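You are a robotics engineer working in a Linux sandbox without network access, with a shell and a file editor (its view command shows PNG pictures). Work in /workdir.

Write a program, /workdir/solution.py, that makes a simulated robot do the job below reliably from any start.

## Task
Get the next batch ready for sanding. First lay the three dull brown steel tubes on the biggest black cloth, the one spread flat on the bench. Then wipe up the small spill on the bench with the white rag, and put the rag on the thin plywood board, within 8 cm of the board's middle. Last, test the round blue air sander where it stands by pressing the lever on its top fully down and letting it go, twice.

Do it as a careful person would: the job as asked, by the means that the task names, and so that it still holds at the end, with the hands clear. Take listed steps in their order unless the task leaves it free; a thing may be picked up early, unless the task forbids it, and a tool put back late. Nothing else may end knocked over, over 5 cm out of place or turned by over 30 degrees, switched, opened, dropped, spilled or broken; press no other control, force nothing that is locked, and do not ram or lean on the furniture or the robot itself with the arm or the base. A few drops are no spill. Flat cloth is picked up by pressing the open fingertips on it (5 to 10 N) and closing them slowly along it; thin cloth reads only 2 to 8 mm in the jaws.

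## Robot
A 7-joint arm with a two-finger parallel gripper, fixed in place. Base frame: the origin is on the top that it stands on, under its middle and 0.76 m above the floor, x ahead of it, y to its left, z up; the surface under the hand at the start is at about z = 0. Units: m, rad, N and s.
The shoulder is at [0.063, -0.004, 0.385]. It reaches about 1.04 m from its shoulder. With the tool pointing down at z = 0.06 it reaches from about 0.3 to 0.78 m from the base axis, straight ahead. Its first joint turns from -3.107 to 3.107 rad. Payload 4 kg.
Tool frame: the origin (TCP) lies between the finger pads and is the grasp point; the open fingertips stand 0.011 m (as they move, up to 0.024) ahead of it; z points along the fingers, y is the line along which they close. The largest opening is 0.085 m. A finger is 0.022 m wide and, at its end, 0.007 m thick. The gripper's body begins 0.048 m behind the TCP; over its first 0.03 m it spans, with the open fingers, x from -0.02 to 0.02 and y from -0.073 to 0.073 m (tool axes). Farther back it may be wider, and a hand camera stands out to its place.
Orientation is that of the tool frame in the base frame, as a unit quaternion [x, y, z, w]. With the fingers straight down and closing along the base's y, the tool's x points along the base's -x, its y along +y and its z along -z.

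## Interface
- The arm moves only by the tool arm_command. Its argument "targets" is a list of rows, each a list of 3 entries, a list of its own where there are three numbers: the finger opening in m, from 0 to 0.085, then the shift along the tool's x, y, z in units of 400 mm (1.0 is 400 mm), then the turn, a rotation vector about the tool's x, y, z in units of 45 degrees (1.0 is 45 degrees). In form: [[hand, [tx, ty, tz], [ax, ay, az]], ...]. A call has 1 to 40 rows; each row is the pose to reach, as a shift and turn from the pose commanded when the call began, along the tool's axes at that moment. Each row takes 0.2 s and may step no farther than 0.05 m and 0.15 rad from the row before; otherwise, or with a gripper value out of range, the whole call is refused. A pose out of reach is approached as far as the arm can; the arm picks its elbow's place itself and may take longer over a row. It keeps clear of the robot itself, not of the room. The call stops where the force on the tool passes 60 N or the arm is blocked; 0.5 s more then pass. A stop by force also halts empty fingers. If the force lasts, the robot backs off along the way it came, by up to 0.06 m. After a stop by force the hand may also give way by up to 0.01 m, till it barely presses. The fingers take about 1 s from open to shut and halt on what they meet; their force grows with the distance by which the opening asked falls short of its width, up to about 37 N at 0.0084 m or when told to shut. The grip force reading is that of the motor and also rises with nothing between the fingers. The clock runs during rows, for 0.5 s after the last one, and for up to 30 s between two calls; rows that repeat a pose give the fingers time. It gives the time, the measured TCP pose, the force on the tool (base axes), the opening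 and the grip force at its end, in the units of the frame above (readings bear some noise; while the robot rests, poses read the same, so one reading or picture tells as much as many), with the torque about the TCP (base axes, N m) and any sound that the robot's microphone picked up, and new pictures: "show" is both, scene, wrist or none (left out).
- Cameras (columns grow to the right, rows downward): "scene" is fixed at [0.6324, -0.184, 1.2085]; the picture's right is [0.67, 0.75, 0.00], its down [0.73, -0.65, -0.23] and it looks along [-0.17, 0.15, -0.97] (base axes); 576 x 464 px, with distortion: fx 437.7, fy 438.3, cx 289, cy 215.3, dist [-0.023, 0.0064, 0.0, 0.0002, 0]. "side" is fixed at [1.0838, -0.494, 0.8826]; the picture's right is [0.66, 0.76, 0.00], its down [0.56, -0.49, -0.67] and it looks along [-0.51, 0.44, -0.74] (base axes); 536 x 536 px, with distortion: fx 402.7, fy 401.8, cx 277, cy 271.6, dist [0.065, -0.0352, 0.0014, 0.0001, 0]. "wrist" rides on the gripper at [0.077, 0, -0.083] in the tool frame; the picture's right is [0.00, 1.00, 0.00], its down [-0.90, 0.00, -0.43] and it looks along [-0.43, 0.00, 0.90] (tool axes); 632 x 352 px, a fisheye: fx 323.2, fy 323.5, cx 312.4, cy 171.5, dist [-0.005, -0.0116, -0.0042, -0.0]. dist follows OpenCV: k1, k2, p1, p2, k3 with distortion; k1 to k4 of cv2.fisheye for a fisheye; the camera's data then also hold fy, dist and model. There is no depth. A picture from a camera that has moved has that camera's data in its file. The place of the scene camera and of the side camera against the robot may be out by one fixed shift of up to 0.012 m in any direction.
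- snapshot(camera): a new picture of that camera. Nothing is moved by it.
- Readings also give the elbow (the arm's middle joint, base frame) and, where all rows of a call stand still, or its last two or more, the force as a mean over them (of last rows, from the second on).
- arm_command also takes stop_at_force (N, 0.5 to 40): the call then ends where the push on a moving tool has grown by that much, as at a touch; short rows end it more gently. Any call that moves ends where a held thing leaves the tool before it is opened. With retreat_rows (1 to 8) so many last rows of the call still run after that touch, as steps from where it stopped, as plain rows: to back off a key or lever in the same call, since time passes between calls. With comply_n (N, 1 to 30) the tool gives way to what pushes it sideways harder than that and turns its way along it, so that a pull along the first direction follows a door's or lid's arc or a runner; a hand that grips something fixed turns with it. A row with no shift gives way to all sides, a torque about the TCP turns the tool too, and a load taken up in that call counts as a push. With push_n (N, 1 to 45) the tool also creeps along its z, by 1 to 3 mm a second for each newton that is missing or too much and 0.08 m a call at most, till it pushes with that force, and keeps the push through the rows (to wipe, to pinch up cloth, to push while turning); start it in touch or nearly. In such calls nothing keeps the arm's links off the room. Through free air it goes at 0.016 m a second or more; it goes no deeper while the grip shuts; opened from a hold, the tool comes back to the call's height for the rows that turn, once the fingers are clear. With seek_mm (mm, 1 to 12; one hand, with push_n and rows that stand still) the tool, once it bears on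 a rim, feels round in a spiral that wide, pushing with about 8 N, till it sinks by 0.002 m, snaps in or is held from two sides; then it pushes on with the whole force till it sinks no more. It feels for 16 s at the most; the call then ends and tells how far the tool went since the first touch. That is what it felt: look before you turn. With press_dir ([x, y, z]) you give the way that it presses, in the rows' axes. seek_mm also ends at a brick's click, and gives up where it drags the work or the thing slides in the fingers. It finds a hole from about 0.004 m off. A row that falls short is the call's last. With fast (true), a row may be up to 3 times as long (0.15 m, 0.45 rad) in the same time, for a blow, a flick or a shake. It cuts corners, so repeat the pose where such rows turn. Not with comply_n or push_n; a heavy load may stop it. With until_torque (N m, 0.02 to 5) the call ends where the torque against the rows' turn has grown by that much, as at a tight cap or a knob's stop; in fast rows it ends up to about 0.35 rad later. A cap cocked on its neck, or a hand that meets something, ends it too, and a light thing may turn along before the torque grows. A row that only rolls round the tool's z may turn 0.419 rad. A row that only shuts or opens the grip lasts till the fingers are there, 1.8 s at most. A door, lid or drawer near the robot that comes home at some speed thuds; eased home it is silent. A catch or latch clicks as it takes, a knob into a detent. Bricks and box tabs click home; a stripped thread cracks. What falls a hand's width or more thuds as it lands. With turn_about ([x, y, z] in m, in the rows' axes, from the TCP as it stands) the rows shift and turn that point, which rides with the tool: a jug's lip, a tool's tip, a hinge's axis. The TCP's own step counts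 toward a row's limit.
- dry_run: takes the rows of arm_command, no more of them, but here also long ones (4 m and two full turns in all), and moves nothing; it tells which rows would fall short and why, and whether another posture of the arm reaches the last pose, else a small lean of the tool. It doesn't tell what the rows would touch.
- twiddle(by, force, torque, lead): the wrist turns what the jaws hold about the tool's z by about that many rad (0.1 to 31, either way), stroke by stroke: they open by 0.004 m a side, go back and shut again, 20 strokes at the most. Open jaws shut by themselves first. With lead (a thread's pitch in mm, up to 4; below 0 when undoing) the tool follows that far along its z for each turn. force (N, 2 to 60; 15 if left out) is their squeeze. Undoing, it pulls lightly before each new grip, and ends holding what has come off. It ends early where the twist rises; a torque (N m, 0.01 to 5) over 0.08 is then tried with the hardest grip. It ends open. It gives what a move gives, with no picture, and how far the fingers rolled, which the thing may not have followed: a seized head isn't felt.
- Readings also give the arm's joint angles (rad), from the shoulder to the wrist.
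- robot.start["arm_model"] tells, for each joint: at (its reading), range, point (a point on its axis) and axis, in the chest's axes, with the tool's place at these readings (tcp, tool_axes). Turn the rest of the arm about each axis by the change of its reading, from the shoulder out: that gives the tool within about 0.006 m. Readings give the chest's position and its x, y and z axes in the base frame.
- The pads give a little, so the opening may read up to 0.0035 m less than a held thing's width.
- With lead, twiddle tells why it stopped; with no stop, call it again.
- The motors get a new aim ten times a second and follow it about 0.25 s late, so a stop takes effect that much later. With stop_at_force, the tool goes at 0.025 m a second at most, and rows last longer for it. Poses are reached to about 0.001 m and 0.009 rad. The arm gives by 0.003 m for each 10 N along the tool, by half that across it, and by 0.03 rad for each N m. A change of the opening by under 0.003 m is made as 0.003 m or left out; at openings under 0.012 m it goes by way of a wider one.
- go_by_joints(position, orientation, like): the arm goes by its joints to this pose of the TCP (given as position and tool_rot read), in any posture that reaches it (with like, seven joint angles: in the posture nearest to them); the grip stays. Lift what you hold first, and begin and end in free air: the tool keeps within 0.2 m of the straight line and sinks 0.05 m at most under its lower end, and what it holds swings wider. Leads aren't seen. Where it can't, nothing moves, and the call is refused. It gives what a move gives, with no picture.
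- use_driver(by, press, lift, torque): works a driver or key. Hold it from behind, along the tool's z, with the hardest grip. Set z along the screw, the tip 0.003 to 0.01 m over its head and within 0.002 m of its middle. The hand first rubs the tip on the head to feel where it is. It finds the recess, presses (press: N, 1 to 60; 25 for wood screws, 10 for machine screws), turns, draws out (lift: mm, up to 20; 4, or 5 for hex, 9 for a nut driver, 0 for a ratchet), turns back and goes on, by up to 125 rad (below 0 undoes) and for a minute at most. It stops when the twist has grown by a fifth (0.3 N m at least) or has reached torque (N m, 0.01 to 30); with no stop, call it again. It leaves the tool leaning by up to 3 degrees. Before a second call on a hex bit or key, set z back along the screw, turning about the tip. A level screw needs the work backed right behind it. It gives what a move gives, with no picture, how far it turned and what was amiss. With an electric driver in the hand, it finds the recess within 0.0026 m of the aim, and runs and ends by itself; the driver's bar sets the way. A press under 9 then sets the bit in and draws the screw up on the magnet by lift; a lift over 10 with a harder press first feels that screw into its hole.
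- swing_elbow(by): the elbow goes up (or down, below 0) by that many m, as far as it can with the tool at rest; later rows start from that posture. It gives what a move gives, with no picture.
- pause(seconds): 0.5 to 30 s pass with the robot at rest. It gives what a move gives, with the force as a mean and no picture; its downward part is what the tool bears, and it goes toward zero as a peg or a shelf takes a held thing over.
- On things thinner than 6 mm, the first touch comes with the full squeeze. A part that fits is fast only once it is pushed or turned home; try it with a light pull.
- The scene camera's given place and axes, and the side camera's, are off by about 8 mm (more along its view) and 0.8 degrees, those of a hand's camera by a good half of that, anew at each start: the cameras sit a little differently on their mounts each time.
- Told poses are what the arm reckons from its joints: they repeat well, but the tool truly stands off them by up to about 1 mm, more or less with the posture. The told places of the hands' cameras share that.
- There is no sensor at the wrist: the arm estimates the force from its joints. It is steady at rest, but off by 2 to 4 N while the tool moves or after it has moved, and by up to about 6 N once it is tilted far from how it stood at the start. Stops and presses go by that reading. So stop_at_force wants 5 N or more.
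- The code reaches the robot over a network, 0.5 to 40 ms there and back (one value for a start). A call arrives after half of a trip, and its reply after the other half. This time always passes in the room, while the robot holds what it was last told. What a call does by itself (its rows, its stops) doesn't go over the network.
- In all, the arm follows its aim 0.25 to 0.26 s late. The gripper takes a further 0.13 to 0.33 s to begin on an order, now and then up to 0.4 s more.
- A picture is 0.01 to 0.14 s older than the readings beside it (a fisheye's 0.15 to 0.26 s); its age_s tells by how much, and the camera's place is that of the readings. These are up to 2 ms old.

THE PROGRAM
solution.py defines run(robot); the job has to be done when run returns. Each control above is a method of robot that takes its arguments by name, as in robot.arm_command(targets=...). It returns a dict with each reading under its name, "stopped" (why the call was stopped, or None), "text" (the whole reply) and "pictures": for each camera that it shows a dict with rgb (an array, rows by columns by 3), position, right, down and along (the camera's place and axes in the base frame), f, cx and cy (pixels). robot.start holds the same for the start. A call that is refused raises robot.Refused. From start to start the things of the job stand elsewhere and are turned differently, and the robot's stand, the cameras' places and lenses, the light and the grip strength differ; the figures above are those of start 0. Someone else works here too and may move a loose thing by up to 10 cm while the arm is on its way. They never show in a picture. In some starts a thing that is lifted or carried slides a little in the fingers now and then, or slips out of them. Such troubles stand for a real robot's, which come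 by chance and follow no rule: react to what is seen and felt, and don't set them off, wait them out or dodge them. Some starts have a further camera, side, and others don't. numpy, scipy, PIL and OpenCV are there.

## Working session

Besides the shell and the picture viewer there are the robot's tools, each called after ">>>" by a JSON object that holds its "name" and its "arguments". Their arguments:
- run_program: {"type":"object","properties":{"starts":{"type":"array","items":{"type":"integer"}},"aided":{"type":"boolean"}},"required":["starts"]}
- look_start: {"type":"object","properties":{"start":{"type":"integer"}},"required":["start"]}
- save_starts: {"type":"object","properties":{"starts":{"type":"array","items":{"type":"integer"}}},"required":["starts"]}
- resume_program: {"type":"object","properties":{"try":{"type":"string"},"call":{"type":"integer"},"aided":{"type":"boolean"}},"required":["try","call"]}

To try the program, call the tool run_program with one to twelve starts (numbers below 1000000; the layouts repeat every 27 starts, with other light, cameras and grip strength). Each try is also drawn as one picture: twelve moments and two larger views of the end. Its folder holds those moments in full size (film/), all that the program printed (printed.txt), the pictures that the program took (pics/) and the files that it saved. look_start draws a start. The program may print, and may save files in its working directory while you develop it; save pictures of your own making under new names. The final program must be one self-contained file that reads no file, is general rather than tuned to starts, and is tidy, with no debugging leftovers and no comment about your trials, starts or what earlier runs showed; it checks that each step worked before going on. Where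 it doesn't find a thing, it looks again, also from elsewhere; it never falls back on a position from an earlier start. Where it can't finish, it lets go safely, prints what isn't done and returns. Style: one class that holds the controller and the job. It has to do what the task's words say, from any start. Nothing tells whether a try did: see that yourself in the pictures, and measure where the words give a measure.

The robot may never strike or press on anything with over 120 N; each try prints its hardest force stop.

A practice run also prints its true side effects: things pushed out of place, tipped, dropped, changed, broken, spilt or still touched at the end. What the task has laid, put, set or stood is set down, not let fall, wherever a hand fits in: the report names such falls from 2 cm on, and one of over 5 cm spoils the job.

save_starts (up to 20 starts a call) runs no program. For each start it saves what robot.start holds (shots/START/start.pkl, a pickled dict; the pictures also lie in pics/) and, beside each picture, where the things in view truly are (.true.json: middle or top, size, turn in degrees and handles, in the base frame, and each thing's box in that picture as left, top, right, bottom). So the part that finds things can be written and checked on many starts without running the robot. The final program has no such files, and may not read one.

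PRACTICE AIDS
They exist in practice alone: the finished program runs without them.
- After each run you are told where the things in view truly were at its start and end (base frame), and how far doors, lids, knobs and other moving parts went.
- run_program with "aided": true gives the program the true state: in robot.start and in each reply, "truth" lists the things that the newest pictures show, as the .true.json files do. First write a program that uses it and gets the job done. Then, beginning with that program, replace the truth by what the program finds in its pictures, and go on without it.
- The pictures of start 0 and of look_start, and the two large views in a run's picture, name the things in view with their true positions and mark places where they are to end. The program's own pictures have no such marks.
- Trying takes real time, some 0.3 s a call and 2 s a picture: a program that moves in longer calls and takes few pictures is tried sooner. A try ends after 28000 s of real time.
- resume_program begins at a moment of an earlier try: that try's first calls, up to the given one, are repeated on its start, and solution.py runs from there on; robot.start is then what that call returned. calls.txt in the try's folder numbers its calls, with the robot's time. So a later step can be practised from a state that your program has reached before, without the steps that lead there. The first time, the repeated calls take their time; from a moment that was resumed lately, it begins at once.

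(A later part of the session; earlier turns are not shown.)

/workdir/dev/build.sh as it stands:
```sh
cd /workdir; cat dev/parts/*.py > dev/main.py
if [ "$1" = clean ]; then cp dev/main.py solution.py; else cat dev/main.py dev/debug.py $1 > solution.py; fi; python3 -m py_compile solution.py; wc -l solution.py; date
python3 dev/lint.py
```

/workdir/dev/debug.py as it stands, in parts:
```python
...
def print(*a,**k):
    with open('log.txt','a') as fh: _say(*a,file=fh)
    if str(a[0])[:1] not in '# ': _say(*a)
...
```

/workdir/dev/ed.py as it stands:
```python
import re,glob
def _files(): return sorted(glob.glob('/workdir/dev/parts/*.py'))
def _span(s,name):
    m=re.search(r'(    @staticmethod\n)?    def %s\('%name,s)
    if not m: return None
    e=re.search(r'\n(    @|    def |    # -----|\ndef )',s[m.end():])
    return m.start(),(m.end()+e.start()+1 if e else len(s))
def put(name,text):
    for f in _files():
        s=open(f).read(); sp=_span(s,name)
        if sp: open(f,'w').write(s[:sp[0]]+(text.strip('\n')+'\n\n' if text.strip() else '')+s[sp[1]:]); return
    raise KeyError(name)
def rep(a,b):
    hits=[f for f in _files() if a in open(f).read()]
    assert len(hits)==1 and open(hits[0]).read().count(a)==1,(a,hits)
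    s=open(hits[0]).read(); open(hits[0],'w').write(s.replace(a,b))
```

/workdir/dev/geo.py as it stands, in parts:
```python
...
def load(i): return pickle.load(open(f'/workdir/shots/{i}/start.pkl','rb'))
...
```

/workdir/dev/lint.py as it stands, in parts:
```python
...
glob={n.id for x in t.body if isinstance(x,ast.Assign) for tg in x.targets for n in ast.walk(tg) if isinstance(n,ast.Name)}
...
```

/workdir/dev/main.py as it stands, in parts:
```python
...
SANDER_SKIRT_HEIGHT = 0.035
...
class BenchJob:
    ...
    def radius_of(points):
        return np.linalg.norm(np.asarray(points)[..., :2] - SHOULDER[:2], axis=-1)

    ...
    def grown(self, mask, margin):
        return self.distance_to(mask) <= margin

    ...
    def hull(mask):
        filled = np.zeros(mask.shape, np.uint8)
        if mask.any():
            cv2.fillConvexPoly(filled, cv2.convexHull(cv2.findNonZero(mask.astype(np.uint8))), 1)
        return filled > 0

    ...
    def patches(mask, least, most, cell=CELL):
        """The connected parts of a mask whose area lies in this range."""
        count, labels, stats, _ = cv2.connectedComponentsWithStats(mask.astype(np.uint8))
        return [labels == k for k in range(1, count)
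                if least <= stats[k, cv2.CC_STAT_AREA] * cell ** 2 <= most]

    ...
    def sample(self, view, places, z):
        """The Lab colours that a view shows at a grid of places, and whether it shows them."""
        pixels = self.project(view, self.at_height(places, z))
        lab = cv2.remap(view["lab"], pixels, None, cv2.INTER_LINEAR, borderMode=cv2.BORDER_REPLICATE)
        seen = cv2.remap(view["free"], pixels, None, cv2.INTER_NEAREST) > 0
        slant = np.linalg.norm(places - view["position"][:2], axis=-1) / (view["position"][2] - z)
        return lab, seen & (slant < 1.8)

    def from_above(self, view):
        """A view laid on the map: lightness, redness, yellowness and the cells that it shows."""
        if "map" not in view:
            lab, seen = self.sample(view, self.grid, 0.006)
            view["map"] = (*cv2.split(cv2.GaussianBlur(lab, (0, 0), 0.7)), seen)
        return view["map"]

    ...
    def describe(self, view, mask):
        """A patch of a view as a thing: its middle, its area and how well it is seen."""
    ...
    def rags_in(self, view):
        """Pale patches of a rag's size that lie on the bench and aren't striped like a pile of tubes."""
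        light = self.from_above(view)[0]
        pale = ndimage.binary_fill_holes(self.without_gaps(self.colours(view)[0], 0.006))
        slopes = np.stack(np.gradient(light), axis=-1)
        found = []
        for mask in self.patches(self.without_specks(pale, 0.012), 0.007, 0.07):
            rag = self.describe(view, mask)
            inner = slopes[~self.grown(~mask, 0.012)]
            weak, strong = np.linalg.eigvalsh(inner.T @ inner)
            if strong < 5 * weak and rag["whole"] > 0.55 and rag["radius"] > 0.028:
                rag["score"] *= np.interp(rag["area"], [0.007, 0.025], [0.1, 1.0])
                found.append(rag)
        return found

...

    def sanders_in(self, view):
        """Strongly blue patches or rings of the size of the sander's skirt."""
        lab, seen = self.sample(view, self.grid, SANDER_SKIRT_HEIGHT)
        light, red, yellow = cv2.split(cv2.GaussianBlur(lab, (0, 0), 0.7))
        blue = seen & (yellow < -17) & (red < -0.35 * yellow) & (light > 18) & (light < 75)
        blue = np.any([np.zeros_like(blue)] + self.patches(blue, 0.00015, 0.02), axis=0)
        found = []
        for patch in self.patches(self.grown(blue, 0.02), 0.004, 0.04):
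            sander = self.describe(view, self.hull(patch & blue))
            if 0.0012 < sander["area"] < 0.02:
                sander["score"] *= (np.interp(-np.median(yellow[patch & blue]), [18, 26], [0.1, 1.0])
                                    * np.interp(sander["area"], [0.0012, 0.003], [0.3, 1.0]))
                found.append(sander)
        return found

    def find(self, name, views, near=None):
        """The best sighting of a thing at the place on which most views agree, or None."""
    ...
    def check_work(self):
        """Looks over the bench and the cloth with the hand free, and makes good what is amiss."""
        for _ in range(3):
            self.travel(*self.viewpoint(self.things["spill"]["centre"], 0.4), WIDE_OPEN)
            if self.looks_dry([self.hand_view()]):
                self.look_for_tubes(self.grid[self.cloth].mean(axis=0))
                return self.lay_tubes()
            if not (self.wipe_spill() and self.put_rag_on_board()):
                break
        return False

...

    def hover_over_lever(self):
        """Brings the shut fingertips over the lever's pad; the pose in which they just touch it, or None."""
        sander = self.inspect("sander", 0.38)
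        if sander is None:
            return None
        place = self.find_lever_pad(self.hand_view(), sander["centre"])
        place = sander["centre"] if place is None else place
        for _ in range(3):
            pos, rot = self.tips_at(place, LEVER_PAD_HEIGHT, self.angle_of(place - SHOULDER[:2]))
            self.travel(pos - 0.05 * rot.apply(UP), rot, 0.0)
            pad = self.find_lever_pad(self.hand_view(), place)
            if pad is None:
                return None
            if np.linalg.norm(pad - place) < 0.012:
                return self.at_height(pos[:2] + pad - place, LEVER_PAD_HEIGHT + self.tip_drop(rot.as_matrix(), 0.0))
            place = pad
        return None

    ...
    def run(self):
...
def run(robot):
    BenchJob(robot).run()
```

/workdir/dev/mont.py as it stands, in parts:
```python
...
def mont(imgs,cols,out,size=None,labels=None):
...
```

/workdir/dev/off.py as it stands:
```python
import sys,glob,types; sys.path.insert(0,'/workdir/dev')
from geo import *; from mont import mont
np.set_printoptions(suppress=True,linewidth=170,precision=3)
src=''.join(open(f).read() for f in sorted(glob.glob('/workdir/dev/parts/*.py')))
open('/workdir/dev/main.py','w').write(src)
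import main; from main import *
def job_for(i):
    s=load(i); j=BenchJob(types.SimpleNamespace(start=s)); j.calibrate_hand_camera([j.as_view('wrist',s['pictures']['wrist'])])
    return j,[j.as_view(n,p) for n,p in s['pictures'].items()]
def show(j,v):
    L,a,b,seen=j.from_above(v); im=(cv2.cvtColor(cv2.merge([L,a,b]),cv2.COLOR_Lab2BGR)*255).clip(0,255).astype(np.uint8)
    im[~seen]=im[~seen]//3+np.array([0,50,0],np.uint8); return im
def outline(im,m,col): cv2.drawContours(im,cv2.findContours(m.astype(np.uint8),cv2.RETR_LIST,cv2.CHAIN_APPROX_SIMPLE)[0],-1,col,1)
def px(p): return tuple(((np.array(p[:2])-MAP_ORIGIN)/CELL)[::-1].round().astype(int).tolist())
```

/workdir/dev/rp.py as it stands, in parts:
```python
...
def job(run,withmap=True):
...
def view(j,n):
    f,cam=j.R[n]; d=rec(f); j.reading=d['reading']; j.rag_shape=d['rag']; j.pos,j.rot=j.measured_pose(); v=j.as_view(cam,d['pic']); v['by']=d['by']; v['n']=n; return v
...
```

View /workdir/view/a.jpg

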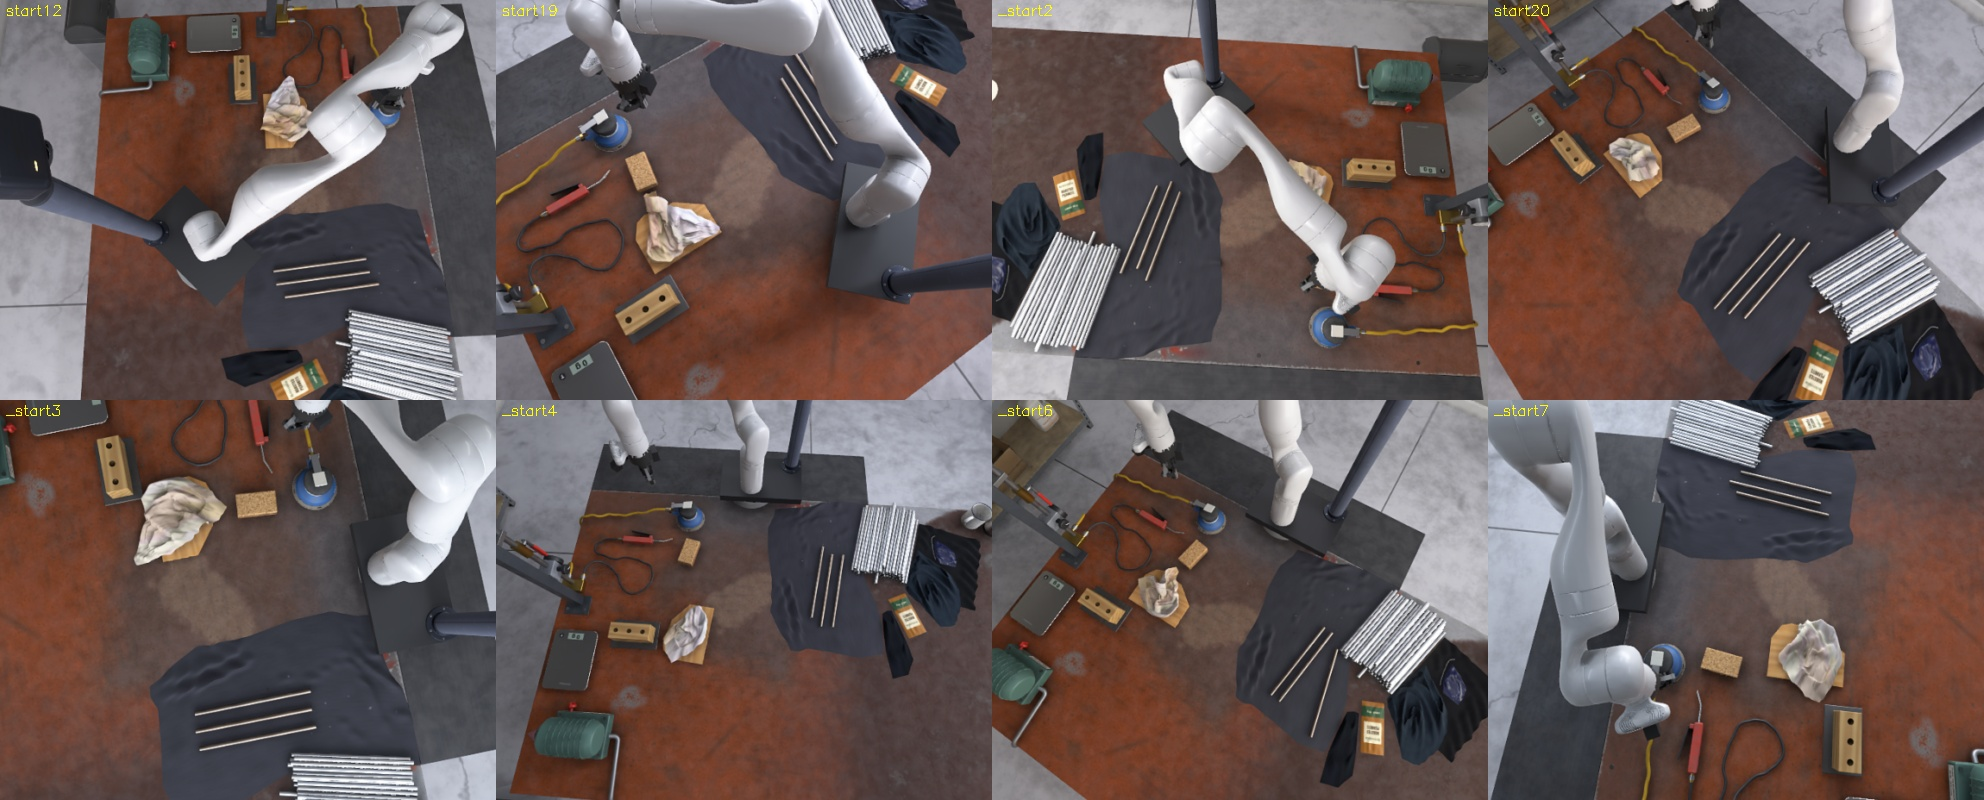

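```bash
cd /workdir/dev; bash build.sh >/dev/null; cat > t15.py <<'E'
from rp import *
from multiprocessing import Pool
def one(run):
    j=job(run); s=run[-11:]; tile=None; out=[]
    for n in j.R:
        if j.R[n][1]!='wrist' or n<50: continue
        d=pickle.load(open(j.R[n][0],'rb'))
        if d['by'][1:3]==['inspect','hover_over_lever'] and tile is None:
            v=view(j,n); c0=j.things['sander']['centre']
            lab,seen=j.sample(v,j.grid,SANDER_SKIRT_HEIGHT); L,a,b=cv2.split(cv2.GaussianBlur(lab,(0,0),0.7))
            near=(np.linalg.norm(j.grid-c0,axis=-1)<0.1)&seen&(b<-10)
            f=[t for t in j.sanders_in(v) if np.linalg.norm(t['centre']-c0)<0.2]
            c=np.array(px(c0))[::-1]; sl=np.s_[c[0]-30:c[0]+30,c[1]-30:c[1]+30]
            im=(cv2.cvtColor(lab,cv2.COLOR_Lab2BGR)*255).clip(0,255).astype(np.uint8); im[~seen]//=2
            for t in f: outline(im,t['mask'],(0,255,0))
            tile=cv2.resize(im[sl],None,fx=2.5,fy=2.5)
            out.append(f"sander {[round(t['area'],4) for t in f]} b50 {np.median(b[near]):.0f} L {np.median(L[near]):.0f}")
        if d['by'][1:3]==['inspect','put_rag_on_board']:
            j.wiped=[0]; v=view(j,n); f=j.find('rag',[v],near=j.things['board']['centre'])
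            if f:
                g=np.stack(np.gradient(j.from_above(v)[0]),-1)[~j.grown(~f['mask'],0.012)]; w,st=np.linalg.eigvalsh(g.T@g); out.append(f'stripe {st/w:.1f}')
            else: out.append('NO RAG')
    return s+' '+' | '.join(out),tile
runs=sorted(glob.glob('/workdir/runs/01[0235]_*'))
with Pool(4) as p: res=p.map(one,runs)
for s,t in res: print(s.replace('np.float64',''))
mont([t for s,t in res if t is not None],12,'/workdir/view/a.jpg',labels=[s[:11] for s,t in res if t is not None])
E
python3 t15.py
```

```text
010_start11 stripe 2.4 | sander [(0.0019)] b50 -19 L 26
/010_start2 stripe 1.9 | stripe 1.9 | stripe 2.0 | stripe 1.9 | stripe 2.0 | stripe 2.0 | stripe 1.4 | stripe 1.4 | stripe 1.4 | stripe 1.8 | stripe 1.8 | stripe 1.8 | stripe 1.8 | stripe 1.8 | stripe 1.9 | sander [(0.0084)] b50 -18 L 39
/010_start5 stripe 2.7 | stripe 2.7 | stripe 2.8 | stripe 2.8 | stripe 2.8 | stripe 2.8 | sander [(0.0027)] b50 -20 L 28
/010_start9 stripe 2.6 | sander [(0.0017)] b50 -18 L 25
012_start44 stripe 1.7 | sander [(0.0021)] b50 -18 L 23
012_start45 stripe 1.7 | sander [(0.0027)] b50 -19 L 28
012_start46 stripe 2.7 | sander [(0.0064)] b50 -16 L 33
012_start47 stripe 4.6 | sander [(0.006)] b50 -17 L 31
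012_start48 stripe 1.4 | sander [(0.0078)] b50 -17 L 33
012_start49 stripe 2.3 | sander [(0.0084)] b50 -18 L 36
012_start50 stripe 2.9 | stripe 1.9 | sander [(0.0037)] b50 -20 L 30
012_start51 stripe 2.2 | sander [(0.002)] b50 -18 L 28
012_start52 stripe 3.0 | sander [(0.0021)] b50 -19 L 29
012_start53 stripe 1.1 | sander [(0.0061)] b50 -19 L 30
012_start54 stripe 1.6 | sander [(0.002)] b50 -18 L 26
012_start55 stripe 1.3 | sander [(0.002)] b50 -18 L 27
013_start49 stripe 2.5 | sander [(0.0069)] b50 -18 L 36
013_start56 stripe 2.0 | sander [(0.0084)] b50 -18 L 38
013_start57 stripe 2.8 | sander [(0.0017)] b50 -19 L 23
013_start58 stripe 1.7 | sander [(0.002)] b50 -19 L 26
013_start59 stripe 2.0 | stripe 2.3 | stripe 1.4 | stripe 2.2 | sander [(0.004)] b50 -22 L 34
013_start60 stripe 2.0 | sander [(0.0019)] b50 -18 L 24
013_start61 stripe 1.3 | sander [(0.0019)] b50 -18 L 23
013_start62 stripe 2.1 | sander [(0.004)] b50 -24 L 37
013_start63 stripe 2.6 | sander [(0.002)] b50 -18 L 24
013_start64 stripe 2.1 | sander [(0.0024)] b50 -19 L 26
013_start65 stripe 2.5 | sander [(0.0023)] b50 -19 L 31
013_start66 stripe 2.7 | sander [(0.0067)] b50 -17 L 38
015_start12 stripe 2.8 | sander [(0.0036)] b50 -20 L 37
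015_start19 stripe 2.9 | sander [(0.0083)] b50 -18 L 37
/015_start2 stripe 2.5 | sander [(0.0015)] b50 -17 L 34
015_start20 stripe 2.3 | stripe 1.8 | sander [(0.0014)] b50 -17 L 23
/015_start3 stripe 2.1 | sander [(0.0047)] b50 -21 L 30
/015_start4 stripe 2.1 | sander [(0.0033)] b50 -19 L 27
/015_start6 stripe 2.4 | sander [(0.0021)] b50 -19 L 28
/015_start7 stripe 1.8 | sander [(0.0035)] b50 -19 L 25
```

View /workdir/view/a.jpg

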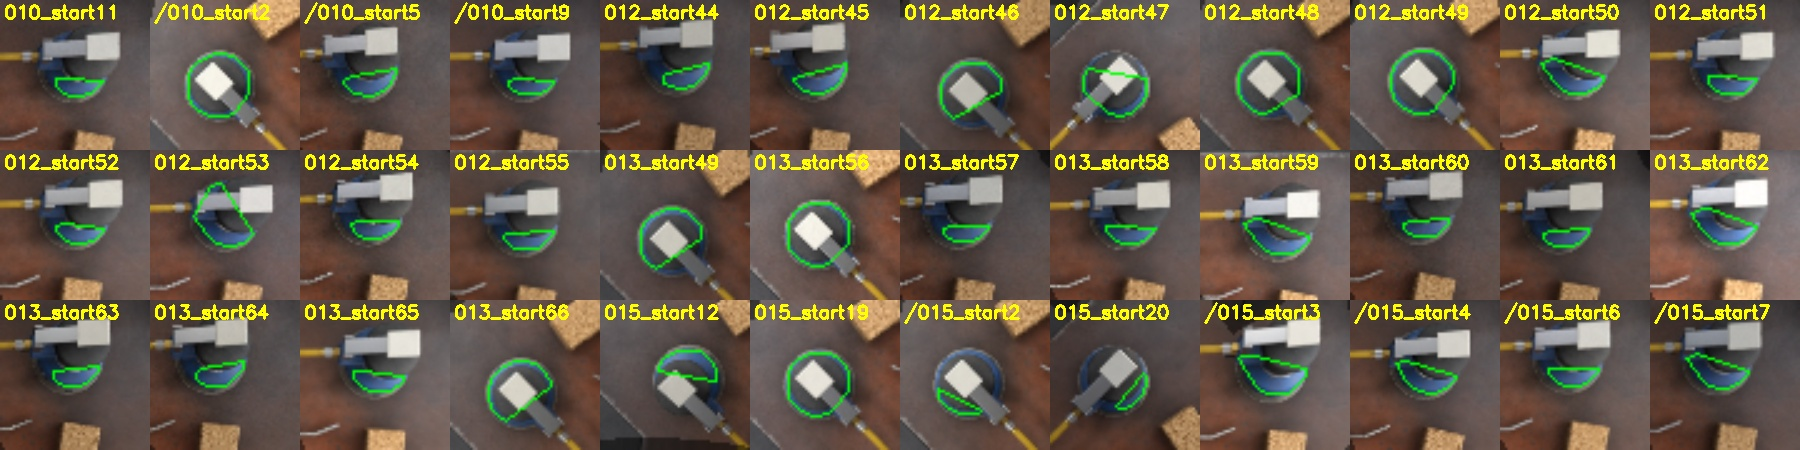

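```bash
cd /workdir/dev; python3 - <<'E'
from ed import *
rep('''            if strong < 5 * weak and rag["whole"] > 0.55 and rag["radius"] > 0.028:''',
'''            pile = strong > 5 * weak and (self.clutter[mask].mean() > 0.3 or not self.clutter.any())
            if not pile and rag["whole"] > 0.55 and rag["radius"] > 0.028:''')
put('sanders_in','''    def sanders_in(self, view):
        """Strongly blue patches or rings of the size of the sander's skirt."""
        lab, seen = self.sample(view, self.grid, SANDER_SKIRT_HEIGHT)
        light, red, yellow = cv2.split(cv2.GaussianBlur(lab, (0, 0), 0.7))
        blue = seen & (yellow < np.interp(light, [25, 45], [-13, -17])) & (red < -0.35 * yellow) & (light > 15) & (light < 75)
        blue = np.any([np.zeros_like(blue)] + self.patches(blue, 0.00015, 0.02), axis=0)
        found = []
        for patch in self.patches(self.grown(blue, 0.02), 0.004, 0.04):
            sander = self.describe(view, self.hull(patch & blue))
            if 0.0012 < sander["area"] < 0.02:
                sander["score"] *= (np.interp(np.percentile(-yellow[patch & blue], 80), [17, 26], [0.05, 1.0])
                                    * np.interp(sander["area"], [0.0012, 0.003], [0.3, 1.0]))
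                found.append(sander)
        return found
''')
E
python3 t15.py | sed 's/stripe [0-9.]* | //g' | awk '{printf "%s %s; ", $1,$3}'; echo
cat > t16.py <<'E'
from rp import *
from multiprocessing import Pool
# margins of the first survey: summed score of the right thing against the best other place, with and without side camera
def one(run):
    j=job(run); known={k:t['centre'] for k,t in j.things.items()}; s=run[-11:]; j.clutter[:]=False
    V=[view(j,n) for n in j.R if n<=12 and j.R[n][1]!='side']; V=[v for v in V if 'survey' in v['by']]
    for name,f in (('sander',j.sanders_in),('rag',j.rags_in),('board',j.boards_in),('spill',j.spills_in)):
        S=[t for v in V for t in f(v) if j.radius_of(t['centre'])<1.05]
        good=[t for t in S if np.linalg.norm(t['centre']-known[name])<0.1]; bad=[t for t in S if np.linalg.norm(t['centre']-known[name])>=0.1]
        tot=lambda G:max([t['score']+sum(o['score'] for o in G if np.linalg.norm(o['centre']-t['centre'])<0.05) for t in G],default=0)
        s+=f" {name[:2]} {len(good)} {tot(good):.1f}/{tot(bad):.1f}"
    return s
with Pool(4) as p: print('\n'.join(p.map(one,sorted(glob.glob('/workdir/runs/'+sys.argv[1])))))
E
python3 t16.py '01[0235]_*'
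```

```text
010_start11 [(0.0036)]; /010_start2 [(0.0085)]; /010_start5 [(0.005)]; /010_start9 [(0.0061)]; 012_start44 [(0.0046)]; 012_start45 [(0.0051)]; 012_start46 [(0.0082)]; 012_start47 [(0.0072)]; 012_start48 [(0.0085)]; 012_start49 [(0.0087)]; 012_start50 [(0.004)]; 012_start51 [(0.0037)]; 012_start52 [(0.0037)]; 012_start53 [(0.0066)]; 012_start54 [(0.0041)]; 012_start55 [(0.0039)]; 013_start49 [(0.0084)]; 013_start56 [(0.0085)]; 013_start57 [(0.0038)]; 013_start58 [(0.0037)]; 013_start59 [(0.0043)]; 013_start60 [(0.0039)]; 013_start61 [(0.0035)]; 013_start62 [(0.0043)]; 013_start63 [(0.0043)]; 013_start64 [(0.0047)]; 013_start65 [(0.0038)]; 013_start66 [(0.0084)]; 015_start12 [(0.0044)]; 015_start19 [(0.0086)]; /015_start2 [(0.0078)]; 015_start20 [(0.0016)]; /015_start3 [(0.0054)]; /015_start4 [(0.0039)]; /015_start6 [(0.0041)]; /015_start7 [(0.0042)]; 
010_start11 sa 4 4.3/0.0 ra 4 2.7/0.0 bo 4 5.1/0.0 sp 3 4.1/0.0
/010_start2 sa 6 6.7/0.0 ra 5 5.2/0.3 bo 4 3.4/0.0 sp 5 6.3/0.0
/010_start5 sa 4 4.8/0.0 ra 4 3.5/0.0 bo 5 6.8/0.0 sp 3 4.4/0.0
/010_start9 sa 4 3.5/0.0 ra 5 3.4/0.0 bo 4 5.0/0.0 sp 4 4.5/0.0
012_start44 sa 4 4.1/0.0 ra 5 3.8/0.0 bo 6 6.8/0.0 sp 3 4.4/0.0
012_start45 sa 5 4.7/0.0 ra 4 3.2/0.4 bo 6 5.9/0.0 sp 3 4.2/0.0
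012_start46 sa 5 5.5/0.4 ra 5 4.4/0.0 bo 4 3.6/0.0 sp 4 5.3/0.0
012_start47 sa 4 4.4/0.0 ra 5 3.2/0.0 bo 6 6.1/0.0 sp 3 4.3/0.0
012_start48 sa 5 6.0/0.0 ra 4 4.5/0.1 bo 4 4.1/0.0 sp 4 5.7/0.0
012_start49 sa 5 5.5/0.0 ra 3 2.8/0.1 bo 4 2.7/0.0 sp 4 5.1/0.0
012_start50 sa 3 3.7/0.0 ra 5 2.6/0.0 bo 4 4.3/0.0 sp 4 4.5/0.0
012_start51 sa 3 4.3/0.0 ra 5 2.8/0.0 bo 5 5.8/0.0 sp 4 4.9/0.0
012_start52 sa 4 3.8/0.0 ra 4 2.8/0.0 bo 5 4.7/0.0 sp 4 4.8/0.0
012_start53 sa 3 4.0/0.0 ra 4 2.6/0.0 bo 5 4.5/0.0 sp 3 3.9/0.0
012_start54 sa 3 3.0/0.0 ra 4 2.6/0.0 bo 5 5.3/0.0 sp 4 4.7/0.0
012_start55 sa 3 3.5/0.0 ra 4 2.7/0.1 bo 6 6.0/0.0 sp 3 4.0/0.0
013_start49 sa 5 5.5/0.0 ra 3 2.8/0.1 bo 4 2.6/0.0 sp 4 5.1/0.0
013_start56 sa 6 7.0/0.0 ra 4 5.1/0.0 bo 4 3.7/0.0 sp 4 5.7/0.0
013_start57 sa 4 4.1/0.0 ra 4 3.5/0.0 bo 5 6.1/0.0 sp 4 5.0/0.0
013_start58 sa 4 4.9/0.0 ra 4 2.7/0.0 bo 5 6.2/0.0 sp 4 4.6/0.0
013_start59 sa 4 4.6/0.0 ra 5 2.9/0.3 bo 4 5.2/0.0 sp 3 4.0/0.0
013_start60 sa 3 3.2/0.0 ra 5 3.3/0.1 bo 3 3.9/0.0 sp 3 3.5/0.0
013_start61 sa 4 4.6/0.0 ra 4 2.7/0.3 bo 5 5.7/0.0 sp 3 3.9/0.0
013_start62 sa 3 3.8/0.2 ra 5 3.5/0.3 bo 4 4.5/0.0 sp 3 3.7/0.0
013_start63 sa 4 4.8/0.0 ra 4 3.3/0.0 bo 5 5.9/0.0 sp 4 4.9/0.0
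013_start64 sa 4 4.9/0.0 ra 4 3.3/0.0 bo 5 6.0/0.0 sp 4 5.0/0.0
013_start65 sa 3 3.7/0.1 ra 5 2.9/0.1 bo 3 3.9/0.0 sp 4 4.5/0.0
013_start66 sa 5 6.0/0.5 ra 4 4.4/0.0 bo 6 5.8/0.0 sp 4 5.6/0.0
015_start12 sa 7 6.4/0.4 ra 5 4.9/0.6 bo 5 4.8/0.0 sp 5 5.9/0.0
015_start19 sa 5 5.9/0.0 ra 5 4.0/0.0 bo 4 4.2/0.0 sp 5 6.4/0.0
/015_start2 sa 6 6.7/0.0 ra 5 5.5/0.3 bo 3 2.8/0.0 sp 5 6.3/0.0
015_start20 sa 5 4.1/0.1 ra 4 2.9/0.3 bo 6 6.5/0.0 sp 3 4.1/0.0
/015_start3 sa 3 4.4/0.0 ra 5 2.5/0.0 bo 3 4.5/0.0 sp 4 4.9/0.0
/015_start4 sa 4 3.8/0.0 ra 5 2.4/0.0 bo 5 5.5/0.0 sp 4 4.1/0.0
/015_start6 sa 3 3.3/0.0 ra 5 3.4/0.1 bo 3 3.9/0.0 sp 3 3.6/0.0
/015_start7 sa 3 4.0/0.0 ra 5 2.6/0.0 bo 5 5.5/0.0 sp 3 4.0/0.0
```

```bash
cd /workdir; bash dev/build.sh; python3 -c "
import random; random.seed(5)
print([27*random.randrange(10,36000)+l for l in (13,14,15,16,17,18,19,20,21,23,24,25)])"
```

```text
1467 solution.py
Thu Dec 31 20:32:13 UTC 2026
UNDEFINED run {'refusal'}

[452263, 634676, 938157, 51586, 824192, 440955, 92035, 277823, 200604, 658148, 830274, 436588]
```

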